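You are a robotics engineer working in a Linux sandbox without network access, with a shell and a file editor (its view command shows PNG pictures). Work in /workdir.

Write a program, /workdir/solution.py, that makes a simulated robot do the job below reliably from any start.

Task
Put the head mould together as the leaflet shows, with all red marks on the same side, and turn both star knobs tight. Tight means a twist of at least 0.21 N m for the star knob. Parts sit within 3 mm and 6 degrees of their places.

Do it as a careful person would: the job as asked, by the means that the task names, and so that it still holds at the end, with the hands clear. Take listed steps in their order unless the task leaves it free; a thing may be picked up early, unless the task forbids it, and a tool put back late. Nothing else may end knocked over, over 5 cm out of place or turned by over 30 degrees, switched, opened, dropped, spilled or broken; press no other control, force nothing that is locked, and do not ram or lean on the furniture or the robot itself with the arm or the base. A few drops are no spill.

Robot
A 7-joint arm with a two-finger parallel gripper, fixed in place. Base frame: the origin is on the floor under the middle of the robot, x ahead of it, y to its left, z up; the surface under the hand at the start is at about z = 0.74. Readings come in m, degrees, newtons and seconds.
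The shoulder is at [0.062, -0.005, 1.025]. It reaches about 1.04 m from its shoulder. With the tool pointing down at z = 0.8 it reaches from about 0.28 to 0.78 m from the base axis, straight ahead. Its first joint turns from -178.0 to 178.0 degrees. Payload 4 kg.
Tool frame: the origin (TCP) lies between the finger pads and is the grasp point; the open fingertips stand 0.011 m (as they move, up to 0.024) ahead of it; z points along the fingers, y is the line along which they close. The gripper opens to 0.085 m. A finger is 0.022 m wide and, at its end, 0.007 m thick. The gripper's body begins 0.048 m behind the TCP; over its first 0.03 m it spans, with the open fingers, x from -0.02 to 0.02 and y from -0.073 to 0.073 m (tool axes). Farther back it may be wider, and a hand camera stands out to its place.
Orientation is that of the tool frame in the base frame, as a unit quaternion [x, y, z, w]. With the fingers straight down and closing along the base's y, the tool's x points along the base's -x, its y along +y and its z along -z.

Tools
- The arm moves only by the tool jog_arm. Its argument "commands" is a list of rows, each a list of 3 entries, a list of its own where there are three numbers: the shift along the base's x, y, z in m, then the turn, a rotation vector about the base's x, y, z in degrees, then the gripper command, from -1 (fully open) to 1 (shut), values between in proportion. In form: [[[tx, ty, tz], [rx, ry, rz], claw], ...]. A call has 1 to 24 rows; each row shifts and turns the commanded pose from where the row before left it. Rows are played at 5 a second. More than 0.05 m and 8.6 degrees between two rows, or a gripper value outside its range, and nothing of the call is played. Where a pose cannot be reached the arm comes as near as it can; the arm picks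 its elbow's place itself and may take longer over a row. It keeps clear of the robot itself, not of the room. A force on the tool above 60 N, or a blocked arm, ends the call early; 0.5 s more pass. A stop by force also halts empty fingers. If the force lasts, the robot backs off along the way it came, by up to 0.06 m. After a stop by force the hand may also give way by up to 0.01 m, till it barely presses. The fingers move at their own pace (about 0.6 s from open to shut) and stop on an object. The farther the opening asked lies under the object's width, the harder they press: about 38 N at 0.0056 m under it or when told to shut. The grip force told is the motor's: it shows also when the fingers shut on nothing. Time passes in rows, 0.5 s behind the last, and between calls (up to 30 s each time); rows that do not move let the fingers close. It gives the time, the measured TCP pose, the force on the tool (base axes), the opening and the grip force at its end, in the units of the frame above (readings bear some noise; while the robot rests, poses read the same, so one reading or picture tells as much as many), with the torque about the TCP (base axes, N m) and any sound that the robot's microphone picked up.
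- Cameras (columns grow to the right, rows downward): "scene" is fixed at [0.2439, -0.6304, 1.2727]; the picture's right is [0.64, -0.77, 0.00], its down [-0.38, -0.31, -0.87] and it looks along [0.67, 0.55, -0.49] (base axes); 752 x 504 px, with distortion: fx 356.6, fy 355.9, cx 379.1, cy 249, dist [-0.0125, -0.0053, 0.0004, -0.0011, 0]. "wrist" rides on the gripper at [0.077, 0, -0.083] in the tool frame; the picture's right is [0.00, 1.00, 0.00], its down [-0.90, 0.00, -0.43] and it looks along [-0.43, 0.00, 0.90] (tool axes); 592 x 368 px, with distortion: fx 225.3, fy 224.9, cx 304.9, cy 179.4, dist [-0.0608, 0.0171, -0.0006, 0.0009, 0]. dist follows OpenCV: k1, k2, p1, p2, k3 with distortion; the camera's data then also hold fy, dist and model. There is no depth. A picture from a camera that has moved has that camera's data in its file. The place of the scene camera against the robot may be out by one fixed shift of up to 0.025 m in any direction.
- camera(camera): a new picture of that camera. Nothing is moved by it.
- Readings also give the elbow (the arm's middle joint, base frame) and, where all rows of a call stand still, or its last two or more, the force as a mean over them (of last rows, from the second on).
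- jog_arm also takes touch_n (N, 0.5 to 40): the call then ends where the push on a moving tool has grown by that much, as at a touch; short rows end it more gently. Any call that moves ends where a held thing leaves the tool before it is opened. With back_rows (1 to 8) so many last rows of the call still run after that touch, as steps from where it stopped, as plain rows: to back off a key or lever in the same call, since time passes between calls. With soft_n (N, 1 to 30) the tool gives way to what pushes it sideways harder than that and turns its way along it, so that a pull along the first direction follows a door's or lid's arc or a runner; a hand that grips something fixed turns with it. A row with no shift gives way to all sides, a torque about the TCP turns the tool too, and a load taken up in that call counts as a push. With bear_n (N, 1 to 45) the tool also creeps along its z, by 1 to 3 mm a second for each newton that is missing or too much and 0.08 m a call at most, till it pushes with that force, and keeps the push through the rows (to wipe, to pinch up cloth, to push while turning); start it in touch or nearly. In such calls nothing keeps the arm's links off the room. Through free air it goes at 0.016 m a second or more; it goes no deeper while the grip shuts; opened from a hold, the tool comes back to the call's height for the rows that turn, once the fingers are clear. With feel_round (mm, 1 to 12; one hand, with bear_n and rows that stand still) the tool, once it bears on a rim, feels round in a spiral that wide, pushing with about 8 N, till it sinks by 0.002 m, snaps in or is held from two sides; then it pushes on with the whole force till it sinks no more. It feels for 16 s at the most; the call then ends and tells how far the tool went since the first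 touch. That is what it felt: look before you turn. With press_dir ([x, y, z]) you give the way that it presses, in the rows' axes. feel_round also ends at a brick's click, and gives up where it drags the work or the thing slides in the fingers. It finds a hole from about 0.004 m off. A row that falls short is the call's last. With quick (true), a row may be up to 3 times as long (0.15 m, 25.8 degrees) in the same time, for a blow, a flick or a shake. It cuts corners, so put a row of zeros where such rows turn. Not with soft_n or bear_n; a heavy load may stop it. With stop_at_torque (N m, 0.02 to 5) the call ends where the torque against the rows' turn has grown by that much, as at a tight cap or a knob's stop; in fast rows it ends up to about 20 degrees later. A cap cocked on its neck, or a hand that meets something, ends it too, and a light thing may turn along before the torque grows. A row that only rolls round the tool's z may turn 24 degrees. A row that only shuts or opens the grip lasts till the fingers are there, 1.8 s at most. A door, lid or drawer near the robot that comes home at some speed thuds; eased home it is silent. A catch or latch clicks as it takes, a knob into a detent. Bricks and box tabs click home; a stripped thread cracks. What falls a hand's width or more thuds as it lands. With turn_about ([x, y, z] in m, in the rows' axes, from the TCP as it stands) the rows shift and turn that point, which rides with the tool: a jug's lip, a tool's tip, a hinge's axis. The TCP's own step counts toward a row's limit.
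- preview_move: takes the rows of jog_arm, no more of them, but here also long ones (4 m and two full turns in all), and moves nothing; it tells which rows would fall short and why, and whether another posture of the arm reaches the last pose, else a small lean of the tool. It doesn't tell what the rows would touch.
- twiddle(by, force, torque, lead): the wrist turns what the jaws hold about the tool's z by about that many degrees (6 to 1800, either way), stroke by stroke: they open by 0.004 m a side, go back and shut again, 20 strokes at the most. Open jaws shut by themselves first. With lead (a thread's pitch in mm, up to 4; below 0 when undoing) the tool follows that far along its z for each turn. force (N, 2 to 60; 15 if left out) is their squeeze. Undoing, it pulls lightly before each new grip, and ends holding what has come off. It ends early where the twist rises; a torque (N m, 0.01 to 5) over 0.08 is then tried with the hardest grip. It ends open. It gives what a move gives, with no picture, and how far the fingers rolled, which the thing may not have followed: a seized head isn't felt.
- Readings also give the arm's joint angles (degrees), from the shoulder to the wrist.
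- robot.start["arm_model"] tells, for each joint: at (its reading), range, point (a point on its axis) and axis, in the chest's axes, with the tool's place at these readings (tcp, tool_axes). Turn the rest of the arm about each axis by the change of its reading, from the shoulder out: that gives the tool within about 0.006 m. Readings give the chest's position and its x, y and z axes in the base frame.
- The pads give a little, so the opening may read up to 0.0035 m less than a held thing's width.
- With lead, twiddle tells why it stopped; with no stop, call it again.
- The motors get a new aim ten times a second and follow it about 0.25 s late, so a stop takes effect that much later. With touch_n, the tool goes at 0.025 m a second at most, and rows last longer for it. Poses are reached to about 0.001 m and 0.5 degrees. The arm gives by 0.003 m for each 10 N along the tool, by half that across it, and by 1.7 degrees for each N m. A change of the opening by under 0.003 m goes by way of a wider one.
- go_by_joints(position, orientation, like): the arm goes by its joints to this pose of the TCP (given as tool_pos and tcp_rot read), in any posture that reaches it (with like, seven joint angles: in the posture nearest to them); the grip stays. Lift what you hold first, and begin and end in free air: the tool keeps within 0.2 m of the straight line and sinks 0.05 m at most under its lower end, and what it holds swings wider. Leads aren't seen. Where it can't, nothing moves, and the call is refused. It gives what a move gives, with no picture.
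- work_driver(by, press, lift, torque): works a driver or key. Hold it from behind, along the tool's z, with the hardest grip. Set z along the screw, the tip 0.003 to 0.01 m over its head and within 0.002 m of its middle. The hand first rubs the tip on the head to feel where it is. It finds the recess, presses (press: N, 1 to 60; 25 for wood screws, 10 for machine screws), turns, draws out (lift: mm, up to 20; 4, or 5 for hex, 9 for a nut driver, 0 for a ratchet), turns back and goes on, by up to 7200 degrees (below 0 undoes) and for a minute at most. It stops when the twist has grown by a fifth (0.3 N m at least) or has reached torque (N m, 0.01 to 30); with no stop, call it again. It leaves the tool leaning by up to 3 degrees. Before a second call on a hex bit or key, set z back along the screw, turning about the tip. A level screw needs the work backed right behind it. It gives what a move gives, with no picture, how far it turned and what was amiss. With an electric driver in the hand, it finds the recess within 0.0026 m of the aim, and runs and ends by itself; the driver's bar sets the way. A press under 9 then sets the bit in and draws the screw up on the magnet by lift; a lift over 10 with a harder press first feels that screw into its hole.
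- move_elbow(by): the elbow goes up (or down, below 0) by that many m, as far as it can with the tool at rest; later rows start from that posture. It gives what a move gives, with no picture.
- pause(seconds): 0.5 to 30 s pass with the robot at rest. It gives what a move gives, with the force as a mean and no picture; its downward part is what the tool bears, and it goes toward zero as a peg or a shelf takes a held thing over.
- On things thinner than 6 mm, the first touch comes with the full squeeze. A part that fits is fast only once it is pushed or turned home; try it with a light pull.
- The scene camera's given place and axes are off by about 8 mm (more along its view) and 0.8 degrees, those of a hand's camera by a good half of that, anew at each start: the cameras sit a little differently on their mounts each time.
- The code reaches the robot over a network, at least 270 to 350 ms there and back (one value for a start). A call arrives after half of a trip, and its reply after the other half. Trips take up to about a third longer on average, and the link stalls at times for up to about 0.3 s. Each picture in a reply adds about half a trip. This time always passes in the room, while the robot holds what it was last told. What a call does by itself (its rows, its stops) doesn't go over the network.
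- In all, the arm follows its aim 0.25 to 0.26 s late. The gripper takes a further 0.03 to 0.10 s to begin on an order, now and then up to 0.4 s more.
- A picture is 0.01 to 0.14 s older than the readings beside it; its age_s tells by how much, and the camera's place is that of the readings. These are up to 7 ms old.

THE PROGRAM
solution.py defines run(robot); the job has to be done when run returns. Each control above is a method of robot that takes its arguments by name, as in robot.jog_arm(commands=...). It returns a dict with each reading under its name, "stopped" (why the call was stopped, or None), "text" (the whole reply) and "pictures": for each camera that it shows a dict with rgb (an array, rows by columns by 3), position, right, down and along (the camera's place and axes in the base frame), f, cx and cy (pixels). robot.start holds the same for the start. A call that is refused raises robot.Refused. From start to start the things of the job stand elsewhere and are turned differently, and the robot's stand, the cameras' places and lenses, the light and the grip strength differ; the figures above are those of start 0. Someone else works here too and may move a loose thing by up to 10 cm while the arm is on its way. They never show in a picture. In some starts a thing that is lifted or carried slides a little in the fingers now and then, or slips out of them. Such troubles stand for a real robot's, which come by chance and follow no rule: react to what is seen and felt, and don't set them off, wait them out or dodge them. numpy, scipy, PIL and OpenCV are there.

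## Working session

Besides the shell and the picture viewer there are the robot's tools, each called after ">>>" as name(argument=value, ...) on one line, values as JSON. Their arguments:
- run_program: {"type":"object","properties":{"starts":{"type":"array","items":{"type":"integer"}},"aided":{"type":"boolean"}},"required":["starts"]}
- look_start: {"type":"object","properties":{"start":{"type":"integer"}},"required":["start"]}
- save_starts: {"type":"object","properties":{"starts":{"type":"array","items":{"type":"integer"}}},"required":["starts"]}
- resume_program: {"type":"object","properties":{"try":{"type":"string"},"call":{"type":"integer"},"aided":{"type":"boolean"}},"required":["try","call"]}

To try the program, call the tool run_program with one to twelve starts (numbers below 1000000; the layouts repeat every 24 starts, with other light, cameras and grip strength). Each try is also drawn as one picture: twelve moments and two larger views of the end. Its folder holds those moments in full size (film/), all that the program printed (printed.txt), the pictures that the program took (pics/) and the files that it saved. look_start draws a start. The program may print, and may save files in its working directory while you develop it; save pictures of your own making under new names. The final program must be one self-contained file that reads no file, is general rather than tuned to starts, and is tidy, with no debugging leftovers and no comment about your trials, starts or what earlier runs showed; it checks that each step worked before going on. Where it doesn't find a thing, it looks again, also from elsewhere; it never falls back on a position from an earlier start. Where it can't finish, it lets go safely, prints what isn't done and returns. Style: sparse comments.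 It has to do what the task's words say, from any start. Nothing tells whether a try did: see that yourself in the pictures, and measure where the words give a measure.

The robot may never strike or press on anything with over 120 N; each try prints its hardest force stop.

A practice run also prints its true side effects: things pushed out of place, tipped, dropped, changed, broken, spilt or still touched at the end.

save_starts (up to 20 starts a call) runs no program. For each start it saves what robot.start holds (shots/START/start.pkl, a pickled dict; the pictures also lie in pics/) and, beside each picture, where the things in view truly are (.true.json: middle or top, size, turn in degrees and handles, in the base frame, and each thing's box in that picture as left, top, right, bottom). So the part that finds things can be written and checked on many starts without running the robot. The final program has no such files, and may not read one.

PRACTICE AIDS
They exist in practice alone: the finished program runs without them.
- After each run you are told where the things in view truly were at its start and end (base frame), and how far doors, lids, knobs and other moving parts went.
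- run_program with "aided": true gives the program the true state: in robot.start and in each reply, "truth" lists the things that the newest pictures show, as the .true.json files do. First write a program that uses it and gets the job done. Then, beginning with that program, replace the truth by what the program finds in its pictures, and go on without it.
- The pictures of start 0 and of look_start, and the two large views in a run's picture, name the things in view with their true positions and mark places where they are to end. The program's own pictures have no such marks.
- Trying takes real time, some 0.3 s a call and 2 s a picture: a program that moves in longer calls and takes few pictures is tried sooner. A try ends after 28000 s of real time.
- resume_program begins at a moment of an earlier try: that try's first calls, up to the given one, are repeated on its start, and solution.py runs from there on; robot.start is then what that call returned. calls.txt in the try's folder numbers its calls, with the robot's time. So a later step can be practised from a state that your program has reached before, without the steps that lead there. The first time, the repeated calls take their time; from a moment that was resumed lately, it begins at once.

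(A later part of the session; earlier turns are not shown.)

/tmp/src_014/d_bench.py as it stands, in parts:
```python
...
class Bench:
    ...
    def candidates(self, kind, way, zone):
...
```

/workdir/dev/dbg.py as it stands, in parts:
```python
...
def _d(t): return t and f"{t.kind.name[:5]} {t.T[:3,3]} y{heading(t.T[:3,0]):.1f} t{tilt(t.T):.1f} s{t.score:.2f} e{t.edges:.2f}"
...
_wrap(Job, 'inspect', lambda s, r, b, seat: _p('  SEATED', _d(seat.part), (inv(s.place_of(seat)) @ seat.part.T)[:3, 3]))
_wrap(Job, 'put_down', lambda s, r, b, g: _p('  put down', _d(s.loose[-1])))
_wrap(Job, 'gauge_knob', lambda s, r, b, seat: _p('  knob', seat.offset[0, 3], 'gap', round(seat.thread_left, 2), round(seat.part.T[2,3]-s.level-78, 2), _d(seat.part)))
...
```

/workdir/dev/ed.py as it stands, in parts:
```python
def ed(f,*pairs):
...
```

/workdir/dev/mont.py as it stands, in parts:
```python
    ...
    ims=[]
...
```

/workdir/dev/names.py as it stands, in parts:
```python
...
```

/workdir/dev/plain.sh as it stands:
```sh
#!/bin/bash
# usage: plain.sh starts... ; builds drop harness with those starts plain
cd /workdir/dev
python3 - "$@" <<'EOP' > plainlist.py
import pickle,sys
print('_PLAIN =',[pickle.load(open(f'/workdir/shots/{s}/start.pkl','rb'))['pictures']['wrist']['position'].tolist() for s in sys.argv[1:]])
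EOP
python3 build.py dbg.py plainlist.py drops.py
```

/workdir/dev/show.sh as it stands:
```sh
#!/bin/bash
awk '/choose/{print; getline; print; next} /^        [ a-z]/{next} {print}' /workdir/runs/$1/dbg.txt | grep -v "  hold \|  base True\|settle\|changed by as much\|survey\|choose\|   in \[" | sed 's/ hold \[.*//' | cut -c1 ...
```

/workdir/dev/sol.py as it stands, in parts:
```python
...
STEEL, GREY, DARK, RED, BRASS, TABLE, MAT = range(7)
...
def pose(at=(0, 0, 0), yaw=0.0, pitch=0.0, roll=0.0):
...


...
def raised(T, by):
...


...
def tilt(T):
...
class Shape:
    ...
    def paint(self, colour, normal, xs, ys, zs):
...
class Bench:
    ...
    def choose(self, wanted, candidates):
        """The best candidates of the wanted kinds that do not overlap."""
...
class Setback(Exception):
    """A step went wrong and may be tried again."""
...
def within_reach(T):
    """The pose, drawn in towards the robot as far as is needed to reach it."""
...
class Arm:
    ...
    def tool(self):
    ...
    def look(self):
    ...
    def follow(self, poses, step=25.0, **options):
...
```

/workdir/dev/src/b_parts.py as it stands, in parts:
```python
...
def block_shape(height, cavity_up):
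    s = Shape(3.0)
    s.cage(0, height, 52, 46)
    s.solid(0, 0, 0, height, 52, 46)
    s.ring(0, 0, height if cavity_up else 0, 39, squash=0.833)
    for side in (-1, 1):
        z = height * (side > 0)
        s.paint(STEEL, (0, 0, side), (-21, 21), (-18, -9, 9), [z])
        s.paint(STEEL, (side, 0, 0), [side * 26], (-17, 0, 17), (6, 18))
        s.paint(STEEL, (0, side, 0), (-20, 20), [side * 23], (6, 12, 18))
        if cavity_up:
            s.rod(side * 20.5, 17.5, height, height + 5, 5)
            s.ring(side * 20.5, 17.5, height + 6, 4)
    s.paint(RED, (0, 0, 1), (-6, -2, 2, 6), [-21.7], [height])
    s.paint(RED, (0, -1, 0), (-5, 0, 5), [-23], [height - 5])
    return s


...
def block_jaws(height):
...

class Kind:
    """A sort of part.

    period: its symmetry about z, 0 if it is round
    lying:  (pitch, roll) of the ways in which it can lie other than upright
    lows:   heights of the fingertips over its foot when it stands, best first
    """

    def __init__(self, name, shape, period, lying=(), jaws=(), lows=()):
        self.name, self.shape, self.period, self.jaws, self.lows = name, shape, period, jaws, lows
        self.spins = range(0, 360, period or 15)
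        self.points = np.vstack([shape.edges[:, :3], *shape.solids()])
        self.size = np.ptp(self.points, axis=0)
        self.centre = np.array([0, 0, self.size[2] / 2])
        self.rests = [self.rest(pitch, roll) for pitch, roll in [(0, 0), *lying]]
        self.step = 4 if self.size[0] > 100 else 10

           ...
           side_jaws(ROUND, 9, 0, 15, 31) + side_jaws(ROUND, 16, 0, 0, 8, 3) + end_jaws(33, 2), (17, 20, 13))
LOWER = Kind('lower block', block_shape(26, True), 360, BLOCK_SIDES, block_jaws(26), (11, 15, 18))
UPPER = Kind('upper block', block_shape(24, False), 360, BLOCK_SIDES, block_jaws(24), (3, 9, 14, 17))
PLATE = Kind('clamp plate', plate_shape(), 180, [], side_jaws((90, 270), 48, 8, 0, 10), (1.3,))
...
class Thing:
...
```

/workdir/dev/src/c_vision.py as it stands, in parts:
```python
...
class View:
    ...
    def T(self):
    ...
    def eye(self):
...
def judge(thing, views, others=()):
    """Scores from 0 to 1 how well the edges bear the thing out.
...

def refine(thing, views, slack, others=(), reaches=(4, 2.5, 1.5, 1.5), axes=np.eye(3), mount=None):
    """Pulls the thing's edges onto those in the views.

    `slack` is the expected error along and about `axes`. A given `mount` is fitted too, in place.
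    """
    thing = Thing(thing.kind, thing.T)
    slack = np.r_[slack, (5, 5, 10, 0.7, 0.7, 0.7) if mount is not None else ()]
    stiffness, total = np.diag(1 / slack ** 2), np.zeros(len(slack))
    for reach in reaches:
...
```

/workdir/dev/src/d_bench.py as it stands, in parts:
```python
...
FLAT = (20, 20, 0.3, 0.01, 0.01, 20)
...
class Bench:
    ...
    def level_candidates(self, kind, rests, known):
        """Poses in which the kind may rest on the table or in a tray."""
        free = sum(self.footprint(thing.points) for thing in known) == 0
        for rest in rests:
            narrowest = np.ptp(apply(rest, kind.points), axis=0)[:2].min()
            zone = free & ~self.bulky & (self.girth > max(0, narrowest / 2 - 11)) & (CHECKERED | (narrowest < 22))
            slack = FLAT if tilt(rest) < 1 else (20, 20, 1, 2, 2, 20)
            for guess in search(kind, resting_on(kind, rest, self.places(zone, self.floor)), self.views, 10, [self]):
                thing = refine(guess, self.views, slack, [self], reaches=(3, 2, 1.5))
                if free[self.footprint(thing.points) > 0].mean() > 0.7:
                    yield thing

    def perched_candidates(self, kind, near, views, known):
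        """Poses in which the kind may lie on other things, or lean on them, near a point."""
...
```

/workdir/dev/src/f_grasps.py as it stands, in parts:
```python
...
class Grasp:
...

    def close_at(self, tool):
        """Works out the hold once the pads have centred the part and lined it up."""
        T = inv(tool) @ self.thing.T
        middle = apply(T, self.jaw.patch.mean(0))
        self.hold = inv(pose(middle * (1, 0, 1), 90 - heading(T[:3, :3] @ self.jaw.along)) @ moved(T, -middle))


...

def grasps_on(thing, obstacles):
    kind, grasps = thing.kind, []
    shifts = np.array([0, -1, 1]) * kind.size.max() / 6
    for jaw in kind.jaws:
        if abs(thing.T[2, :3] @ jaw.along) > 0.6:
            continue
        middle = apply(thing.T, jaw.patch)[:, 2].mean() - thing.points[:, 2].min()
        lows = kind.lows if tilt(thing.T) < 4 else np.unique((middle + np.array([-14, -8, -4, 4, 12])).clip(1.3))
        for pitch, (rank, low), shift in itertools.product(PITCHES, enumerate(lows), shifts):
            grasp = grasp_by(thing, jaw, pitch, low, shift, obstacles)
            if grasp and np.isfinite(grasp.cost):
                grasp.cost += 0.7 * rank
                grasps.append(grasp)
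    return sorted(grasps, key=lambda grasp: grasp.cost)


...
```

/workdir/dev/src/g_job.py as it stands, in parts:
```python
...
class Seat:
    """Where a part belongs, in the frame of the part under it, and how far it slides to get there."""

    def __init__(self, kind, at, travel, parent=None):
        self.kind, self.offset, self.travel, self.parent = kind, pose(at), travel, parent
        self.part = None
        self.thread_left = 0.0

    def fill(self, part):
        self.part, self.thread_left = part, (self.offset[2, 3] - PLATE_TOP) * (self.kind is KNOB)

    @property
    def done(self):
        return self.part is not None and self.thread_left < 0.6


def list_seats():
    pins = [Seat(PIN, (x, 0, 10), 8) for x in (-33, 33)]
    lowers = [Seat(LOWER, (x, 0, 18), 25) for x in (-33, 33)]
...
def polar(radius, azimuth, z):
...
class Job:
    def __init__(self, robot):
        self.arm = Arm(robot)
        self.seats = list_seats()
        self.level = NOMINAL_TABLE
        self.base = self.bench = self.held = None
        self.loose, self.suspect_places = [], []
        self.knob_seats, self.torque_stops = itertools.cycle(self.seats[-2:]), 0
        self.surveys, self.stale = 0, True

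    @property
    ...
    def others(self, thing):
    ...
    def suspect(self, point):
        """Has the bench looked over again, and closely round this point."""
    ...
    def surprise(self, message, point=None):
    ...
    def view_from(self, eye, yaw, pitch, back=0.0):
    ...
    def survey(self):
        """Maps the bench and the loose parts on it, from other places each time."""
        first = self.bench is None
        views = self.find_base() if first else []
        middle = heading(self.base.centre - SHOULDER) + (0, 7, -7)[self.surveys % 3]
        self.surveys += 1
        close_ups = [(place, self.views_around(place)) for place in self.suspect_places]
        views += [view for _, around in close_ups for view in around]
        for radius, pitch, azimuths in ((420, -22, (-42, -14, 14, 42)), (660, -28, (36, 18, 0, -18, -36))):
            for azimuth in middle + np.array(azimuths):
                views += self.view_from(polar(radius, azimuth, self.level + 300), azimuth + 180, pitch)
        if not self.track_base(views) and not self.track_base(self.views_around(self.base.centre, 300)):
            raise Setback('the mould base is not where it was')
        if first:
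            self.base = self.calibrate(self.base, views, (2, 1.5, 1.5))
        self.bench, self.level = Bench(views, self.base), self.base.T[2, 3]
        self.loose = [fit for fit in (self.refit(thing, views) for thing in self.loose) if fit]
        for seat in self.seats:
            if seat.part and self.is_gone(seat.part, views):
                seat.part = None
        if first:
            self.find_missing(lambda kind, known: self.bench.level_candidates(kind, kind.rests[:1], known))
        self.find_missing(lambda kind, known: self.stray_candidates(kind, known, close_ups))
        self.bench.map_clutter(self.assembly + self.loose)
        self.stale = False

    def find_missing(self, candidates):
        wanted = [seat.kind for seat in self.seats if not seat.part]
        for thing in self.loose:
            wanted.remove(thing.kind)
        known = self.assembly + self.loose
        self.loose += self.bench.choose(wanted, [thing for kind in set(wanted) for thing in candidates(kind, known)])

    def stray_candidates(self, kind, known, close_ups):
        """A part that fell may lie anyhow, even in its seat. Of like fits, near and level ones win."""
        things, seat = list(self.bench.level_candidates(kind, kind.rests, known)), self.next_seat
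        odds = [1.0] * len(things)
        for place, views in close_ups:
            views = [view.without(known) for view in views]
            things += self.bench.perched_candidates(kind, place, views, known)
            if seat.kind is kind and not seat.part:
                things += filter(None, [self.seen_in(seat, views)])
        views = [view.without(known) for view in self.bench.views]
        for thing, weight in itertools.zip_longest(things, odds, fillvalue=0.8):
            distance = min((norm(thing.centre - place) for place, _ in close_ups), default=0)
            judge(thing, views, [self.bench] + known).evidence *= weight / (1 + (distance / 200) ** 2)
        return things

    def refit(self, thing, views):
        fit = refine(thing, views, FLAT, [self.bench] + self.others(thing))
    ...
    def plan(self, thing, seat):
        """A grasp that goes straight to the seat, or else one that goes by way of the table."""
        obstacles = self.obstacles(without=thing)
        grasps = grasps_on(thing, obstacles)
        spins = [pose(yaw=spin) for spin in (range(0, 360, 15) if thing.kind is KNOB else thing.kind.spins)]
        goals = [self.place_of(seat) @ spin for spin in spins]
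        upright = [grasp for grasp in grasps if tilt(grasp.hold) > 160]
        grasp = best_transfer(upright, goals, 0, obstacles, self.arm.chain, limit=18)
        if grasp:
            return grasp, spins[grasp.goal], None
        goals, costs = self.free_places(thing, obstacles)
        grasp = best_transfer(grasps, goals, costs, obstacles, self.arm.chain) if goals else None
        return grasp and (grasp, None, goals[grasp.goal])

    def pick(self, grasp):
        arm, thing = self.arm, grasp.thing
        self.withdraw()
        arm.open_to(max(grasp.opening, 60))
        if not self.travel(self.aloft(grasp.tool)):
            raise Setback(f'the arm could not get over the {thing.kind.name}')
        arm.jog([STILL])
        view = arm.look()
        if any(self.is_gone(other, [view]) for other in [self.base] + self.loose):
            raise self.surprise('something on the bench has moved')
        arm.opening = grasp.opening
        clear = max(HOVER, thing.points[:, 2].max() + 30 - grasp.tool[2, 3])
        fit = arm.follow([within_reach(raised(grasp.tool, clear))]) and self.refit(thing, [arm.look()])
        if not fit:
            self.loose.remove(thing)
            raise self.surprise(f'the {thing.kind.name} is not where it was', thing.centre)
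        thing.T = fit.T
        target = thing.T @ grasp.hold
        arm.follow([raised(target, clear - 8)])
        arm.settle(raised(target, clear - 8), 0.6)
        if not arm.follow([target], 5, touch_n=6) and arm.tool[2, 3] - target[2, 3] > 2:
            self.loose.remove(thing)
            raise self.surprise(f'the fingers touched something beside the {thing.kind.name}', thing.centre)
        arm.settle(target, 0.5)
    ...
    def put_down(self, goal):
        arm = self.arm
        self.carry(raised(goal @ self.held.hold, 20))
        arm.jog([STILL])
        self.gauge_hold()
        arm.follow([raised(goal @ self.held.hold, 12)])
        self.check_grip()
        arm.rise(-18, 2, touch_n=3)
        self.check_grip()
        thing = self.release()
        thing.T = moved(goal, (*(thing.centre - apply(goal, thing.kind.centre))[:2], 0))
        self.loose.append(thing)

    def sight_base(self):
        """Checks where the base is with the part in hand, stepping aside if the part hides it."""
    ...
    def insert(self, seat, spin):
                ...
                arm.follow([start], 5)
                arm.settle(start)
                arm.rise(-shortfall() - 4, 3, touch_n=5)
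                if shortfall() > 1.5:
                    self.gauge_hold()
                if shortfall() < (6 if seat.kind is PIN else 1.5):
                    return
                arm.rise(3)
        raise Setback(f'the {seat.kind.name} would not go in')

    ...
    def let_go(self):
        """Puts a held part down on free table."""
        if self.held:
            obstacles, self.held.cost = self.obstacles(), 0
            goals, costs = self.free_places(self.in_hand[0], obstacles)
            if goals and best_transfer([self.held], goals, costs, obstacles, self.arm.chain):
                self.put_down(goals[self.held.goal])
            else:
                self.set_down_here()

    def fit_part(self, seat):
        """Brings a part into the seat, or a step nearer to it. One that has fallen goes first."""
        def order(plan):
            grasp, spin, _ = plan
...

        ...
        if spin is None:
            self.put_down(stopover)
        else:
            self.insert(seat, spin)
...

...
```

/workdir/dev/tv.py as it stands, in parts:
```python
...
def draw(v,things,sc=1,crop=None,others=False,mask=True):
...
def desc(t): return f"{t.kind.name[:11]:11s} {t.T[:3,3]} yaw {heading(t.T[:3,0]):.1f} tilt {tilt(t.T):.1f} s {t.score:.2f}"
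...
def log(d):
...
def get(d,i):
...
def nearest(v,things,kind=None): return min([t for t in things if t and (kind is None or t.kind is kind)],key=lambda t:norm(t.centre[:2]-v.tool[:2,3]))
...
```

```bash
cd /workdir/dev; python3 - <<'EOF'
from ed import ed
ed('src/f_grasps.py',
"def grasps_on(thing, obstacles):\n",'def grasps_on(thing, obstacles, failed):\n    """All grasps, cheapest first. Those like a failed one cost more."""\n',
"                grasp.cost += 0.7 * rank\n","                grasp.cost += 0.7 * rank + 8 * sum(map(grasp.is_like, failed))\n",
"    def close_at(self",'''    def is_like(self, other):
        return norm((self.tool - other.tool)[:3, 3]) < 8 and abs(self.tool[:3, 1] @ other.tool[:3, 1]) > 0.9

    def close_at(self''')
ed('src/g_job.py',
"grasps = grasps_on(thing, obstacles)","grasps = grasps_on(thing, obstacles, self.failed_grasps)",
"        self.loose, self.suspect_places = [], []\n","        self.loose, self.suspect_places, self.failed_grasps = [], [], []\n",
"        self.surveys, self.stale = 0, True\n","        self.surveys, self.stale, self.look_wider = 0, True, False\n",
"            self.loose.remove(thing)\n            raise self.surprise(f'the {thing.kind.name} is not where it was', thing.centre)","            raise failure(f'the {thing.kind.name} is not where it was')",
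"            self.loose.remove(thing)\n            raise self.surprise(f'the fingers touched something beside the {thing.kind.name}', thing.centre)","            raise failure(f'the fingers touched something beside the {thing.kind.name}')",
"            self.loose.remove(thing)\n            raise self.surprise(f'the fingers did not close on the {thing.kind.name}', thing.centre)","            raise failure(f'the fingers did not close on the {thing.kind.name}')",
"            raise Setback(f'the arm could not get over the {thing.kind.name}')","            raise failure(f'the arm could not get over the {thing.kind.name}')",
"        arm, thing = self.arm, grasp.thing\n",'''        arm, thing = self.arm, grasp.thing

        def failure(message):
            self.loose.remove(thing)
            self.failed_grasps.append(grasp)
            return self.surprise(message, thing.centre)

''',
("        for radius, pitch, azimuths in","                views += self.view_from(polar(radius, azimuth, self.level + 300)"),
'''        for radius, pitch, step, count in ((420, -22, 28, 4), (660, -28, -18, 5)):
            count += 2 * self.look_wider
            for azimuth in middle + step * (np.arange(count) - (count - 1) / 2):
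''',
"        self.stale = False\n","        self.stale, self.look_wider = False, bool(self.missing)\n",
("    def find_missing","    def stray_candidates"),'''    def find_missing(self, candidates):
        known = self.assembly + self.loose
        things = [thing for kind in dict.fromkeys(self.missing) for thing in candidates(kind, known)]
        self.loose += self.bench.choose(self.missing, things)

''',
"    @property\n    def next_seat(self):",'''    @property
    def missing(self):
        needed = collections.Counter(seat.kind for seat in self.seats if not seat.part)
        return list((needed - collections.Counter(thing.kind for thing in self.loose)).elements())

    @property
    def next_seat(self):''')
EOF
./py names.py; ./py tplan.py 3 5 | cut -c1-150; ./plain.sh 15 17
```

```text
core  [619. -21. 747.] t99 w9 lean 40 roll -51->121 open 18 hold [-23.   0.  33.] cost 8.9 crowd 0.0 VIA [619.  46. 740.] t0 2.6s
  core  [619.  46. 757.] t0 w9 lean 0 roll -100->-69 open 18 hold [-0. -0. 41.] cost 0.0 crowd 0.0  5.2s
core  [ 665. -403.  747.] t99 w9 lean 24 roll -42->-87 open 18 hold [-22.  -0.  21.] cost 7.7 crowd 0.0 VIA [ 446. -194.  749.] t99 2.4s
  core  [ 443. -210.  747.] t99 w9 lean 40 roll -49->-92 open 18 hold [-23.   0.  33.] cost 8.5 crowd 0.0 VIA [ 443. -210.  740.] t0 2.5s
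  core  [ 443. -210.  757.] t0 w9 lean 0 roll 39->-76 open 18 hold [ 0.  0. 41.] cost 0.0 crowd 0.0  5.1s
lower [580. 299. 767.] t90 w52 lean 32 roll -98->108 open 18 hold [-0. -9. 23.] cost 7.0 crowd 0.0 VIA [411. 158. 740.] t0 1.8s
  lower [411. 158. 756.] t0 w46 lean 0 roll -24->111 open 18 hold [ 0.  0. 32.] cost 0.0 crowd 0.0  0.9s
lower [566. 216. 770.] t90 w46 lean 32 roll 175->100 open 18 hold [10.  0. 24.] cost 8.6 crowd 0.0 VIA [411. 158. 740.] t0 1.7s
  lower [411. 158. 756.] t0 w46 lean 0 roll 56->-76 open 18 hold [ 0.  0. 32.] cost 0.0 crowd 0.0  0.9s
upper [565. 400. 763.] t90 w52 lean 0 roll 10->86 open 18 hold [ 0. 12. 12.] cost 1.0 crowd 0.0 VIA [415. 147. 763.] t90 1.8s
  upper [411. 158. 763.] t90 w52 lean 32 roll 62->108 open 18 hold [ 0.  9. 22.] cost 7.0 crowd 0.0 VIA [411. 158. 740.] t0 1.8s
  upper [411. 158. 752.] t0 w46 lean 0 roll -24->-69 open 18 hold [ 0.  0. 24.] cost 0.0 crowd 0.4  1.1s
upper [505.  82. 763.] t90 w52 lean 32 roll -64->99 open 18 hold [ 0. 35. 26.] cost 10.4 crowd 0.0 VIA [411. 142. 740.] t0 1.7s
  upper [411. 142. 752.] t0 w46 lean 0 roll -42->-76 open 18 hold [ 0.  0. 24.] cost 0.0 crowd 0.4  0.9s
   NO PLAN clamp plate [780.  29. 740.] yaw 90.0 tilt 0.0 s 1.00
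sprue [ 756. -376.  749.] t84 w20 lean 24 roll 53->101 open 18 hold [-18.  -0.  36.] cost 4.5 crowd 0.0 VIA [ 663. -137.  746.] t84 3.1s
  sprue [ 667. -114.  749.] t84 w20 lean 24 roll 77->-98 open 18 hold [-16.  -0.  51.] cost 2.6 crowd 0.0 VIA [651. -98. 740.] t0 2.4s
  sprue [651. -98. 764.] t0 w20 lean 0 roll 19->-57 open 18 hold [ 0.  0. 61.] cost 0.0 crowd 0.0  1.5s
star  [ 557. -309.  757.] t54 w28 lean 39 roll 6->-41 open 18 hold [-5. 12. 33.] cost 7.4 crowd 0.0  1.6s
star  [ 354. -174.  754.] t90 w28 lean 43 roll 30->-104 open 6 hold [-10.  21.  24.] cost 12.9 crowd 0.0 VIA [ 411. -146.  740.] t0 1.7s
  star  [ 411. -146.  750.] t0 w28 lean 0 roll -57->-66 open 18 hold [ 0. -0. 27.] cost 0.0 crowd 0.0  1.8s
```

>>> run_program(starts=[15,17,18,20], aided=true)

```text
start 15: the program ran to its end; ended at 1208 s after 517 calls; force stops 0; side effects: none; picture: runs/017_start15/film.png
truly, at the start (base frame, m): mould base middle [0.544, 0.015, 0.785], turned 103.0 degrees; core pin middle [0.706, -0.129, 0.756], turned 28.0 degrees; lower mould block middle [0.655, 0.358, 0.76], turned -82.0 degrees; upper mould block middle [0.503, 0.161, 0.752], turned 19.0 degrees; core pin middle [0.831, -0.216, 0.756], turned 34.0 degrees; lower mould block middle [0.679, 0.278, 0.76], turned -66.0 degrees; upper mould block middle [0.59, 0.255, 0.752], turned -154.0 degrees; clamp plate middle [0.681, 0.019, 0.745], turned -74.0 degrees; sprue bush middle [0.702, -0.186, 0.763], turned 70.0 degrees; star knob middle [0.788, 0.11, 0.75], turned -160.0 degrees; star knob middle [0.523, -0.199, 0.754], turned 58.0 degrees; block tray middle [0.705, 0.329, 0.748], turned -74.0 degrees
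truly, at the end (base frame, m): mould base middle [0.544, 0.015, 0.785], turned 103.0 degrees; lower mould block middle [0.537, 0.047, 0.774], turned 103.0 degrees; upper mould block middle [0.537, 0.047, 0.796], turned 103.0 degrees; lower mould block middle [0.552, -0.017, 0.774], turned 103.0 degrees; upper mould block middle [0.552, -0.018, 0.796], turned 103.0 degrees; clamp plate middle [0.544, 0.015, 0.813], turned -77.0 degrees; sprue bush middle [0.544, 0.014, 0.805], turned 69.0 degrees; star knob middle [0.528, 0.086, 0.828], turned -117.0 degrees; star knob middle [0.56, -0.056, 0.828], turned 154.0 degrees; block tray middle [0.706, 0.329, 0.748], turned -74.0 degrees; pin tray middle [0.559, -0.242, 0.748], turned -77.0 degrees; drilled block middle [0.8, -0.11, 0.75], turned -90.0 degrees; leaflet middle [0.959, 0.05, 0.873], turned -88.0 degrees
The mould is together and tight.

start 17: the program ran to its end; ended at 1148 s after 474 calls; force stops 0; side effects: none; picture: runs/017_start17/film.png
truly, at the start (base frame, m): mould base middle [0.464, 0.036, 0.785], turned -55.0 degrees; core pin middle [0.627, -0.218, 0.76], turned 27.0 degrees; lower mould block middle [0.608, 0.34, 0.76], turned -93.0 degrees; upper mould block middle [0.687, 0.347, 0.756], turned -79.0 degrees; core pin middle [0.743, -0.205, 0.756], turned 171.0 degrees; lower mould block middle [0.615, 0.256, 0.76], turned -77.0 degrees; upper mould block middle [0.529, 0.203, 0.752], turned 83.0 degrees; clamp plate middle [0.628, 0.065, 0.745], turned -112.0 degrees; sprue bush middle [0.752, 0.156, 0.763], turned 66.0 degrees; star knob middle [0.709, -0.346, 0.75], turned 9.0 degrees; star knob middle [0.441, -0.23, 0.75], turned -177.0 degrees; block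 tray middle [0.651, 0.302, 0.748], turned -85.0 degrees
truly, at the end (base frame, m): mould base middle [0.464, 0.036, 0.785], turned -55.0 degrees; lower mould block middle [0.484, 0.009, 0.774], turned -55.0 degrees; upper mould block middle [0.484, 0.009, 0.796], turned -55.0 degrees; lower mould block middle [0.445, 0.063, 0.774], turned -55.0 degrees; upper mould block middle [0.445, 0.063, 0.796], turned -54.0 degrees; clamp plate middle [0.464, 0.036, 0.813], turned 125.0 degrees; sprue bush middle [0.464, 0.036, 0.805], turned -3.0 degrees; star knob middle [0.507, -0.023, 0.828], turned 8.0 degrees; star knob middle [0.422, 0.096, 0.828], turned -117.0 degrees; block tray middle [0.651, 0.302, 0.748], turned -85.0 degrees; pin tray middle [0.61, -0.2, 0.748], turned -90.0 degrees; drilled block middle [0.75, -0.11, 0.75], turned -90.0 degrees
The mould is together and tight.

start 18: the program ran to its end; ended at 4084 s after 2128 calls; force stops 0; side effects: none; picture: runs/017_start18/film.png
truly, at the start (base frame, m): mould base middle [0.519, 0.104, 0.785], turned 179.0 degrees; core pin middle [0.57, 0.01, 0.756], turned 141.0 degrees; lower mould block middle [0.559, 0.38, 0.76], turned -121.0 degrees; upper mould block middle [0.607, 0.301, 0.756], turned -93.0 degrees; core pin middle [0.631, -0.067, 0.756], turned 70.0 degrees; lower mould block middle [0.526, 0.303, 0.76], turned -105.0 degrees; upper mould block middle [0.769, 0.255, 0.752], turned 72.0 degrees; clamp plate middle [0.734, 0.036, 0.745], turned -101.0 degrees; sprue bush middle [0.663, 0.105, 0.763], turned -95.0 degrees; star knob middle [0.382, -0.173, 0.75], turned 33.0 degrees; star knob middle [0.433, -0.016, 0.75], turned -127.0 degrees; block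 tray middle [0.579, 0.326, 0.748], turned -113.0 degrees
truly, at the end (base frame, m): mould base middle [0.519, 0.104, 0.785], turned 179.0 degrees; lower mould block middle [0.486, 0.104, 0.774], turned 179.0 degrees; upper mould block middle [0.533, -0.014, 0.752], turned -52.0 degrees; lower mould block middle [0.552, 0.104, 0.774], turned 179.0 degrees; upper mould block middle [0.486, 0.104, 0.796], turned 179.0 degrees; clamp plate middle [0.519, 0.104, 0.812], turned -1.0 degrees; sprue bush middle [0.519, 0.104, 0.805], turned -31.0 degrees; star knob middle [0.446, 0.105, 0.835], turned -76.0 degrees; star knob middle [0.592, 0.103, 0.835], turned -16.0 degrees; block tray middle [0.575, 0.322, 0.748], turned -117.0 degrees; pin tray middle [0.61, -0.2, 0.748], turned -90.0 degrees; drilled block middle [0.75, -0.11, 0.75], turned -90.0 degrees
Setback: the core pin slipped out of the fingers.
Setback: the core pin slipped out of the fingers.
Setback: the lower block slipped out of the fingers.
Setback: the lower block is not where it was.
Setback: the lower block slipped out of the fingers.
Setback: the upper block slipped out of the fingers.
Setback: the upper block would not go in.
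Setback: the upper block would not go in.
Setback: the upper block would not go in.
Setback: the upper block would not go in.
Setback: the upper block slipped out of the fingers.
Setback: the upper block slipped out of the fingers.
Setback: the clamp plate slipped out of the fingers.
Setback: the clamp plate slipped out of the fingers.
Setback: the sprue bush slipped out of the fingers.
Setback: the sprue bush is not where it was.
Setback: the star knob slipped out of the fingers.
Setback: the fingers did not close on the star knob.
Setback: the star knob slipped out of the fingers.
Setback: the star knob slipped out of the fingers.
The mould is together and tight.

start 20: the program ran to its end; ended at 2902 s after 1721 calls; force stops 0; side effects: none; picture: runs/017_start20/film.png
truly, at the start (base frame, m): mould base middle [0.587, -0.034, 0.785], turned -5.0 degrees; core pin middle [0.611, -0.284, 0.76], turned 141.0 degrees; lower mould block middle [0.671, 0.297, 0.76], turned -90.0 degrees; upper mould block middle [0.453, 0.081, 0.752], turned 119.0 degrees; core pin middle [0.48, -0.22, 0.756], turned -56.0 degrees; lower mould block middle [0.682, 0.214, 0.76], turned -74.0 degrees; upper mould block middle [0.807, 0.023, 0.752], turned 176.0 degrees; clamp plate middle [0.735, 0.0, 0.745], turned -93.0 degrees; sprue bush middle [0.651, -0.122, 0.763], turned -162.0 degrees; star knob middle [0.423, -0.255, 0.75], turned 141.0 degrees; star knob middle [0.596, -0.434, 0.75], turned 70.0 degrees; pin tray middle [0.66, -0.25, 0.748], turned -90.0 degrees; drilled block middle [0.8, -0.16, 0.75], turned -90.0 degrees
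truly, at the end (base frame, m): mould base middle [0.587, -0.034, 0.785], turned -5.0 degrees; lower mould block middle [0.62, -0.037, 0.774], turned -5.0 degrees; upper mould block middle [0.554, -0.031, 0.796], turned -6.0 degrees; core pin middle [0.62, -0.037, 0.766], turned -39.0 degrees; lower mould block middle [0.554, -0.031, 0.774], turned -5.0 degrees; upper mould block middle [0.556, 0.111, 0.752], turned -180.0 degrees; clamp plate middle [0.735, 0.0, 0.745], turned -93.0 degrees; sprue bush middle [0.675, -0.092, 0.749], turned -64.0 degrees; star knob middle [0.423, -0.255, 0.75], turned 141.0 degrees; star knob middle [0.596, -0.434, 0.75], turned 70.0 degrees; block tray middle [0.716, 0.261, 0.748], turned -82.0 degrees; leaflet middle [0.959, 0.044, 0.873], turned -88.0 degrees; pin tray middle [0.66, -0.25, 0.748], turned -90.0 degrees
Setback: the core pin slipped out of the fingers.
Setback: the arm could not get over the core pin.
Setback: the core pin slipped out of the fingers.
Setback: the lower block slipped out of the fingers.
Setback: the lower block is not where it was.
Setback: the lower block slipped out of the fingers.
Setback: the upper block slipped out of the fingers.
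Setback: the upper block slipped out of the fingers.
Setback: the upper block would not go in.
Setback: the upper block would not go in.
Setback: the upper block would not go in.
Setback: the upper block would not go in.
Setback: the upper block would not go in.
Setback: the upper block would not go in.
Setback: the upper block would not go in.
Not done: upper block not fitted, clamp plate not fitted, sprue bush not fitted, star knob not fitted, star knob not fitted, star knobs not tight.
```

```bash
cd /workdir; dev/show.sh 017_start20 | grep -v "put down\|slipped\|picked"| cut -c14- | grep -B1 -A1 "stop\|not get\|not where\|SEATED lower"; L=$(grep -n "would not go in" runs/017_start20/dbg.txt | head -1 | cut -d: -f1); sed -n "$((L-42)),$((L-18))p" runs/017_start20/dbg.txt | sed 's/stopped in row.*as much//' | cut -c14-150
```

```text
#28 PICK core  [ 441.6 -245.   749.2] y160.7 t98.8 s0.31 e0.38 w9 lean 40 roll 9 open 18 cost 17.9
#28   stop ['pick'] reach/none [ 591.  -341.3  930. ] [0.2, -0.3, -0.1] gap 60.1 [-33.0, 32.4, 0.1, 91.8, -0.7, 27.8, 0.9]
#28 SETBACK the arm could not get over the core pin
ore  [ 441.5 -245.   749. ] y160.8 t99.3 s0.32 e0.39 ev23 
--
#92 PICK lower [ 614.3 -101.6  766. ] y-58.6 t89.5 s0.49 e0.60 w46 lean 32 roll -56 open 18 cost 7.2
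#94 SETBACK the lower block is not where it was
ower [538.6 -97.1 765.9] y-112.1 t89.4 s0.46 e0.57 ev94 
--
#109 PICK lower [ 476.  -162.5  739.5] y-60.0 t0.0 s1.00 e1.00 w46 lean 0 roll -39 open 18 cost 0.0
#114   SEATED lower [554.2 -31.1 757.5] y-5.6 t0.0 s0.70 e0.74 [-0.2  0.3  0. ]
#114 PICK lower [671.1 296.7 743.8] y-90.1 t0.0 s0.61 e0.66 w46 lean 8 roll -113 open 18 cost 0.9
--
#129 PICK lower [691.1 301.6 743.8] y-84.4 t0.0 s0.62 e0.67 w46 lean 0 roll -110 open 18 cost 1.5
#134   SEATED lower [619.9 -37.6 757.5] y-5.6 t0.0 s0.69 e0.73 [ 0.3 -0.1  0. ]
#134 PICK upper [453.   80.7 739.7] y119.0 t0.0 s0.59 e0.67 w46 lean 0 roll 107 open 18 cost 0.0
 [ 422.4 -254.5  739.7] y21.1 t0.0 s0.36 e0.42 
 [ 653.1 -102.1  746.1] y22.7 t83.8 s0.35 e0.41 
 [509.8 304.1 763.4] y55.9 t91.8 s0.60 e0.67
#174 PICK upper [509.8 304.1 763.4] y55.9 t91.8 s0.60 e0.67 w52 lean 32 roll -52 open 18 cost 7.0
#176   picked gap 52.0 hold [-0.   9.7 21.3] moved [-0.1  0.4 -0.2] [17.8, 63.3, -0.7, 61.6, -25.1, 77.0, -42.0]
#177   hold [0.  0.  0.2] [-0.   0.3  0. ] 0.52
#177   stop ['jog']  a [531.1 162.3 761.4] [-0.1, -0.1, 0.8] gap 52.0 
#177   put down upper [539.6 157.4 739.5] y60.0 t0.0 s1.00 e1.00
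#177 PICK upper [539.6 157.4 739.5] y60.0 t0.0 s1.00 e1.00 w46 lean 0 roll 42 open 18 cost 0.0
#179   picked gap 46.1 hold [ 0.4  0.1 24.4] moved [ 0.2 -0.6  0.1] [18.1, 46.1, 0.0, 94.5, 0.2, 39.0, 40.8]
#180   hold [-0.1  0.   0. ] [0.  0.1 0. ] 0.39
#181   hold [-0.   0.  -0.1] [0.  0.1 0. ] 0.41
#181   base True [-0.5 -0.1] -0.05 0.68
#181   stop ['jog']  a [620.2 -38.1 814.1] [-0.5, 0.1, -0.3] gap 46.1 
#182   hold [0.1 0.1 0.2] [ 0.  -0.2  0. ] 0.69
#183   hold [-0.1  0.1  0.4] [ 0.   0.3 -0. ] 0.53
#183   stop ['jog']  a [620.6 -37.9 814. ] [-0.4, -0.6, 0.1] gap 46.1 
#184   hold [-0.1  0.  -0.4] [ 0.  -0.2  0. ] 0.69
#184   stop ['jog']  a [621.3 -37.7 814. ] [-0.6, -0.3, -0.1] gap 46.1 
#185   hold [-0.   0.  -0.1] [-0.  -0.2  0. ] 0.73
#185   stop ['jog']  a [621.  -36.4 814. ] [-0.6, -0.9, 0.2] gap 46.1 
#186   hold [0. 0. 0.] [-0.  -0.1  0. ] 0.65
#186   stop ['jog']  a [620.2 -36.9 814.2] [-0.2, -0.3, 0.6] gap 46.1 
#187   hold [-0. -0. -0.] [ 0.   0.1 -0. ] 0.66
#187   stop ['jog']  a [619.7 -37.2 814.2] [-0.5, -0.9, -0.2] gap 46.1 
```

```bash
cd /workdir; grep "SEATED lower" runs/017_start18/dbg.txt; L=$(grep -n "would not go in" runs/017_start18/dbg.txt | head -1 | cut -d: -f1); sed -n "$((L-40)),$((L-20))p" runs/017_start18/dbg.txt | sed 's/stopped in row.*as much//' | cut -c14-150
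```

```text
1019.2  1581 #105   SEATED lower [551.4 102.9 758. ] y179.2 t0.0 s0.68 e0.72 [-0.3  0.3 -0. ]
1247.0  1972 #128   SEATED lower [485.2 103.9 758. ] y179.2 t0.0 s0.67 e0.72 [0.1 0.1 0. ]
#148   picked gap 52.1 hold [ 0.   8.8 22.3] moved [-0.2  1.8  0.1] [-23.9, 50.1, -0.8, 95.6, -36.0, 53.9, -40.1]
#149   hold [-0.   0.  -0.3] [-0. -0.  0.] 0.79
#149   stop ['jog']  a [510.7 -27.6 761.7] [0.8, -0.3, -0.6] gap 52.1 
#149   put down upper [518.1 -23.3 740. ] y120.0 t0.0 s1.00 e1.00
#149 PICK upper [518.1 -23.3 740. ] y120.0 t0.0 s1.00 e1.00 w46 lean 0 roll -57 open 18 cost 0.0
#151   picked gap 45.8 hold [-0.1  0.1 24.7] moved [-0.2  1.  -0.1] [-2.9, 42.3, 0.1, 104.2, -0.1, 33.2, -56.6]
#152   hold [-0.1  0.1  4.1] [ 0.  -0.5  0. ] 0.68
#152   base True [-0.5 -0.4] 0.07 0.67
#153   hold [0.  0.1 0. ] [ 0.  -0.3  0. ] 0.69
#153   stop ['jog']  a [551.1 102.7 818.9] [-0.2, 1.1, -0.7] gap 45.8 
#154   hold [-0.   0.1 -0. ] [ 0.  -0.2  0. ] 0.72
#155   hold [-0.   0.   0.3] [ 0.  -0.1  0. ] 0.71
#155   stop ['jog']  a [550.3 102.7 819.1] [0.7, -0.3, 0.4] gap 45.8 
#156   hold [-0.   0.1  0. ] [ 0.  -0.1  0. ] 0.69
#156   stop ['jog']  a [552.2 102.7 819. ] [0.1, 0.9, 0.2] gap 45.8 
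#157   hold [-0.1  0.   0.1] [0.  0.1 0. ] 0.68
#157   settle [0.2 0.7 0.3] [0.1 0.1 0.2]
#157   stop ['jog']  a [551.2 102.9 819. ] [-1.2, 1.0, 0.1] gap 45.8 
#158   hold [0.  0.  0.1] [ 0.  -0.1 -0. ] 0.69
#158   stop ['jog']  a [550.7 103.7 819. ] [-0.8, 0.9, 0.3] gap 45.8 
#159   hold [ 0.1 -0.   0.2] [ 0.  -0.2 -0. ] 0.72
```

```bash
cd /workdir/dev; cat > /tmp/t6.py <<'EOF'
from tv import *
rows=[]
for d,idx,k in (('017_start20',(161,162,163,164,176,179),176),('017_start18',(131,132,133,134,148,151),148)):
    L=log(d); print([(i,L[i][0]['tags'][-1:]) for i in range(idx[0]-2,idx[0]+2)])
    ims=[]
    for i in idx:
        v=get(d,i); w=get(d,max(i,k)); t=nearest(w,w.loose,UPPER)
        ims.append(draw(v,[t],2,55,mask=False))
        if i>=k: print(desc(t),[ (x['yaw'],x['tilt']) for x in v.truth if x['name'].startswith('upper') and norm(np.array(x['centre'])*1000-t.centre)<15])
    rows.append(np.hstack(ims))
cv2.imwrite('/tmp/a.png',np.vstack(rows))
EOF
./py /tmp/t6.py
```

```text
[(159, ['gauge_hold']), (160, ['inspect']), (161, ['pick']), (162, ['pick'])]
upper block [509.78 304.08 763.44] yaw 55.9 tilt 91.8 s 1.00 [(-125.0, 90)]
upper block [539.58 157.39 739.54] yaw 60.0 tilt 0.0 s 1.00 [(-121.0, 180)]
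[(129, ['pick']), (130, ['pick']), (131, ['survey']), (132, ['survey'])]
upper block [519.76 -13.16 762.99] yaw 0.0 tilt 90.0 s 1.00 [(-180.0, 90)]
upper block [518.08 -23.32 739.99] yaw 120.0 tilt 0.0 s 1.00 [(-60.0, 0)]
```

View /tmp/a.png

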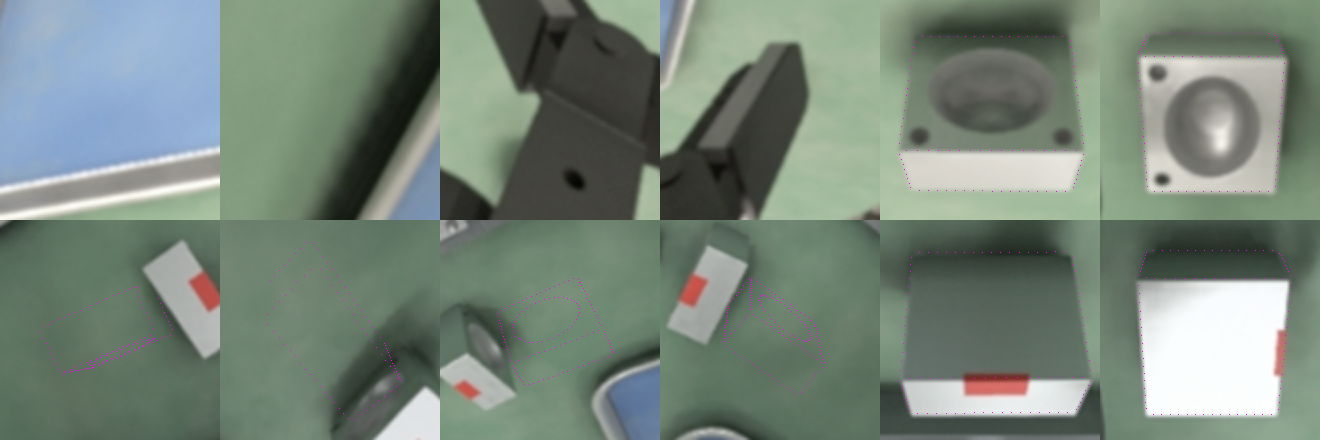

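```bash
cd /workdir/dev; python3 - <<'EOF'
from ed import ed
ed('src/b_parts.py',
'''    s.paint(RED, (0, 0, 1), (-6, -2, 2, 6), [-21.7], [height])
    s.paint(RED, (0, -1, 0), (-5, 0, 5), [-23], [height - 5])
''','''    for side, end in itertools.product((-1, 1), repeat=2):
        colour, z = RED if side < end else GREY, height * (end > 0)
        s.paint(colour, (0, 0, end), (-6, -2, 2, 6), [side * 21.7], [z])
        s.paint(colour, (0, side, 0), (-5, 0, 5), [side * 23], [z - 5 * end])
''',
"class Kind:",'''def block_twins(height):
    return [np.eye(4), pose(yaw=180), pose((0, 0, height), pitch=180), pose((0, 0, height), roll=180)]


class Kind:''',
'''stands, best first
''','''stands, best first
    twins:  the turns of it that have much the same outline
''',
"lying=(), jaws=(), lows=()):\n        self.name, self.shape, self.period, self.jaws, self.lows = name, shape, period, jaws, lows\n",
"lying=(), jaws=(), lows=(), twins=(np.eye(4),)):\n        self.name, self.shape, self.period = name, shape, period\n        self.jaws, self.lows, self.twins = jaws, lows, twins\n",
"block_jaws(26), (11, 15, 18))","block_jaws(26), (11, 15, 18), block_twins(26))",
"block_jaws(24), (3, 9, 14, 17))","block_jaws(24), (3, 9, 14, 17), block_twins(24))")
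ed('src/c_vision.py',
"def refine(",'''def best_twin(thing, views, others):
    twins = (judge(Thing(thing.kind, thing.T @ twin), views, others) for twin in thing.kind.twins)
    return max(twins, key=lambda twin: twin.evidence)


def refine(''')
ed('src/d_bench.py',"                    yield thing\n\n    def perched","                    yield best_twin(thing, self.views, [self])\n\n    def perched",
"            yield thing\n\n    def choose","            yield best_twin(thing, views, [self] + known)\n\n    def choose")
ed('src/g_job.py',
'''        fit = arm.follow([within_reach(raised(grasp.tool, clear))]) and self.refit(thing, [arm.look()])
        if not fit:
            raise failure(f'the {thing.kind.name} is not where it was')
''','''        if not arm.follow([within_reach(raised(grasp.tool, clear))]):
            raise failure(f'the arm could not get down to the {thing.kind.name}')
        views = [arm.look()]
        fit = self.refit(thing, views)
        if not fit:
            raise failure(f'the {thing.kind.name} is not where it was')
        if best_twin(fit, views, [self.bench] + self.others(thing)).evidence > fit.evidence + 40:
            raise failure(f'the {thing.kind.name} lies another way round')
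''',
"        raise Setback(f'the {seat.kind.name} would not go in')","        raise self.surprise(f'the {seat.kind.name} would not go in')",
'''        """Puts a held part down on free table."""''','''        """Puts a held part down on free table, to be looked at afresh."""''',
"                self.put_down(goals[self.held.goal])\n","                self.suspect(self.put_down(goals[self.held.goal]).centre)\n",
"            self.put_down(stopover)\n","            self.loose.append(self.put_down(stopover))\n",
"        self.loose.append(thing)\n\n    def sight_base","        return thing\n\n    def sight_base")
ed('dbg.py',"_d(s.loose[-1])))","_d(r)))")
EOF
cat > /tmp/t10.py <<'EOF'
from tv import *
for d in '017_start20 017_start18 016_start21 016_start16 013_start5 013_start19 013_start10 016_start0 016_start11 017_start15 017_start17'.split():
    L=log(d); out=[]
    for i in range(1,len(L)):
        if L[i][0]['tags'][-1:]==['pick'] and L[i-1][0]['tags'][-1:]==['pick'] and L[i][1]['tool_pos'][2]<0.9:
            v=get(d,i); t=nearest(v,v.loose)
            if len(t.kind.twins)>1:
                f=refine(t,[v],FLAT); ev=[judge(Thing(t.kind,f.T@w),[v]).evidence for w in t.kind.twins]
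                out.append(f"{t.kind.name[0]}{i}t{tilt(t.T):.0f}:{ev[0]:.0f}/{max(ev[1:]):.0f}")
    print(d,*out[:13])
EOF
./py names.py; ./py /tmp/t10.py; cd ..; dev/show.sh 017_start18 | grep -v "put down\|slipped\|picked"| cut -c14- | grep -B3 -A2 "stop\|not where\|not close"
```

```text
017_start20 l79t0:236/75 l94t89:-78/-44 l108t89:194/132 l111t0:265/103 l116t0:251/82 l131t0:240/76 u136t0:155/68 u151t179:232/143 u154t90:172/139 u157t0:167/79 u162t0:150/60 u176t92:110/186 u179t0:104/267
017_start18 l60t0:263/101 l75t90:43/161 l78t0:-4/66 l96t171:146/177 l99t90:-74/170 l102t0:278/112 l107t0:56/276 l122t90:218/168 l125t0:221/67 u130t0:180/84 u145t90:136/204 u148t90:78/175 u151t0:42/158
016_start21 l54t0:267/102 l69t90:196/101 l72t0:278/111 l77t0:-82/-49 l91t0:261/97 l110t89:165/208 l113t90:134/182 l116t90:131/185 l119t90:136/190 u131t0:170/74 u145t23:136/55 u160t85:90/73 u163t90:118/50
016_start16 l127t0:268/104 l142t41:223/72 l145t0:233/78 l150t0:268/104 l165t40:229/77 l168t0:227/74 u173t0:170/78 u188t180:277/233 u191t90:154/117 u194t0:169/77 u199t0:156/67 u214t0:141/61
013_start5 l25t0:279/113 l30t0:269/104 u35t0:162/74 u40t0:140/63
013_start19 l25t0:277/107 l30t0:270/96 u35t0:169/76 u40t0:174/84
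013_start10 l25t0:261/92 l30t0:280/108 u35t0:183/86 u40t0:205/97
016_start0 l25t0:268/106 l30t0:277/111 u35t0:157/69 u40t0:162/68
016_start11 l68t0:275/99 l73t0:279/104 u78t0:155/69 u83t0:137/55
017_start15 l27t0:272/105 l34t0:271/105 u39t0:146/75 u44t0:151/76
017_start17 l25t0:270/101 l30t0:275/105 u35t0:182/84 u40t0:149/62
ower [469.1 147.1 792.4] y178.6 t89.9 s0.54 e0.62 ev93 
#73 PICK lower [469.1 147.1 792.4] y178.6 t89.9 s0.54 e0.62 w46 lean 32 roll -119 open 18 cost 7.4
#76 PICK lower [373.4 232.4 740. ] y80.0 t0.0 s1.00 e1.00 w46 lean 0 roll -137 open 18 cost 0.3
#78 SETBACK the lower block is not where it was
ower [374.1 232.9 769.6] y80.4 t171.1 s0.73 e0.77 ev162 
#94 PICK lower [374.1 232.9 769.6] y80.4 t171.1 s0.73 e0.77 w52 lean 24 roll 117 open 18 cost 3.0
--
#208 SETBACK the upper block would not go in
#209 PICK upper [518.2 -23.2 740. ] y120.0 t0.0 s1.00 e1.00 w46 lean 0 roll -57 open 18 cost 0.0
#228 SETBACK the upper block would not go in
#228   stop ['jog'] stopped in row 14: the held thing left the tool; the command [519.3 -24.2 805.8] [0.0, -1.1, -0.3] gap 0.0 
#228 GIVE UP upper block
lamp [733.8  35.9 740.2] y79.2 t0.0 s0.81 e0.84 ev360 
--
#264 DROP table clamp [742.1  36.1 797.7] y80.3 t23.2 s1.00 e1.00
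lamp [744.2  35.8 740. ] y79.5 t0.0 s0.90 e0.92 ev473 
#277 PICK clamp [744.2  35.8 740. ] y79.5 t0.0 s0.90 e0.92 w48 lean 0 roll -103 open 18 cost 1.0
#279   stop ['jog'] stopped in row 8: the held thing left the tool; the commande [702.3  48.8 829.1] [0.2, -0.6, 0.5] gap 0.2 
lamp [744.7  36.5 740. ] y80.0 t0.0 s0.87 e0.90 ev420 
#291 PICK clamp [744.7  36.5 740. ] y80.0 t0.0 s0.87 e0.90 w48 lean 0 roll -103 open 18 cost 1.0
--
prue [517.2  50.4 744.9] y-43.1 t82.9 s0.29 e0.36 ev20 
#311 PICK sprue [517.2  50.4 744.9] y-43.1 t82.9 s0.29 e0.36 w12 lean 15 roll -38 open 6 cost 34.1
#314 PICK sprue [394.3 193.4 746. ] y32.3 t83.7 s1.00 e1.00 w20 lean 24 roll 50 open 18 cost 2.6
#316 SETBACK the sprue bush is not where it was
prue [395.3 195.6 746.2] y98.1 t84.2 s0.42 e0.51 ev47 
#333 PICK sprue [395.3 195.6 746.2] y98.1 t84.2 s0.42 e0.51 w20 lean 24 roll 48 open 18 cost 5.1
--
#343 DROP edge star  [511.1 153.5 847.8] y34.8 t0.1 s1.00 e1.00
tar  [500.4 227.4 748.1] y63.7 t55.3 s0.35 e0.41 ev36 
#355 PICK star  [500.4 227.4 748.1] y63.7 t55.3 s0.35 e0.41 w31 lean 40 roll -38 open 18 cost 16.3
#357 SETBACK the fingers did not close on the star knob
tar  [518.9 218.5 747.7] y49.5 t55.2 s0.39 e0.44 ev46 
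#374 PICK star  [518.9 218.5 747.7] y49.5 t55.2 s0.39 e0.44 w31 lean 8 roll -60 open 18 cost 36.6
#377   stop ['jog'] stopped in row 1: the held thing left the tool; the commande [393.8 230.6 780.9] [0.5, 0.1, 0.5] gap 0.0 
tar  [413.  209.7 740.2] y11.9 t0.0 s0.48 e0.64 ev58 
#394 PICK star  [419.  -33.7 739.8] y-2.1 t0.0 s0.44 e0.58 w28 lean 0 roll -57 open 18 cost 0.0
```

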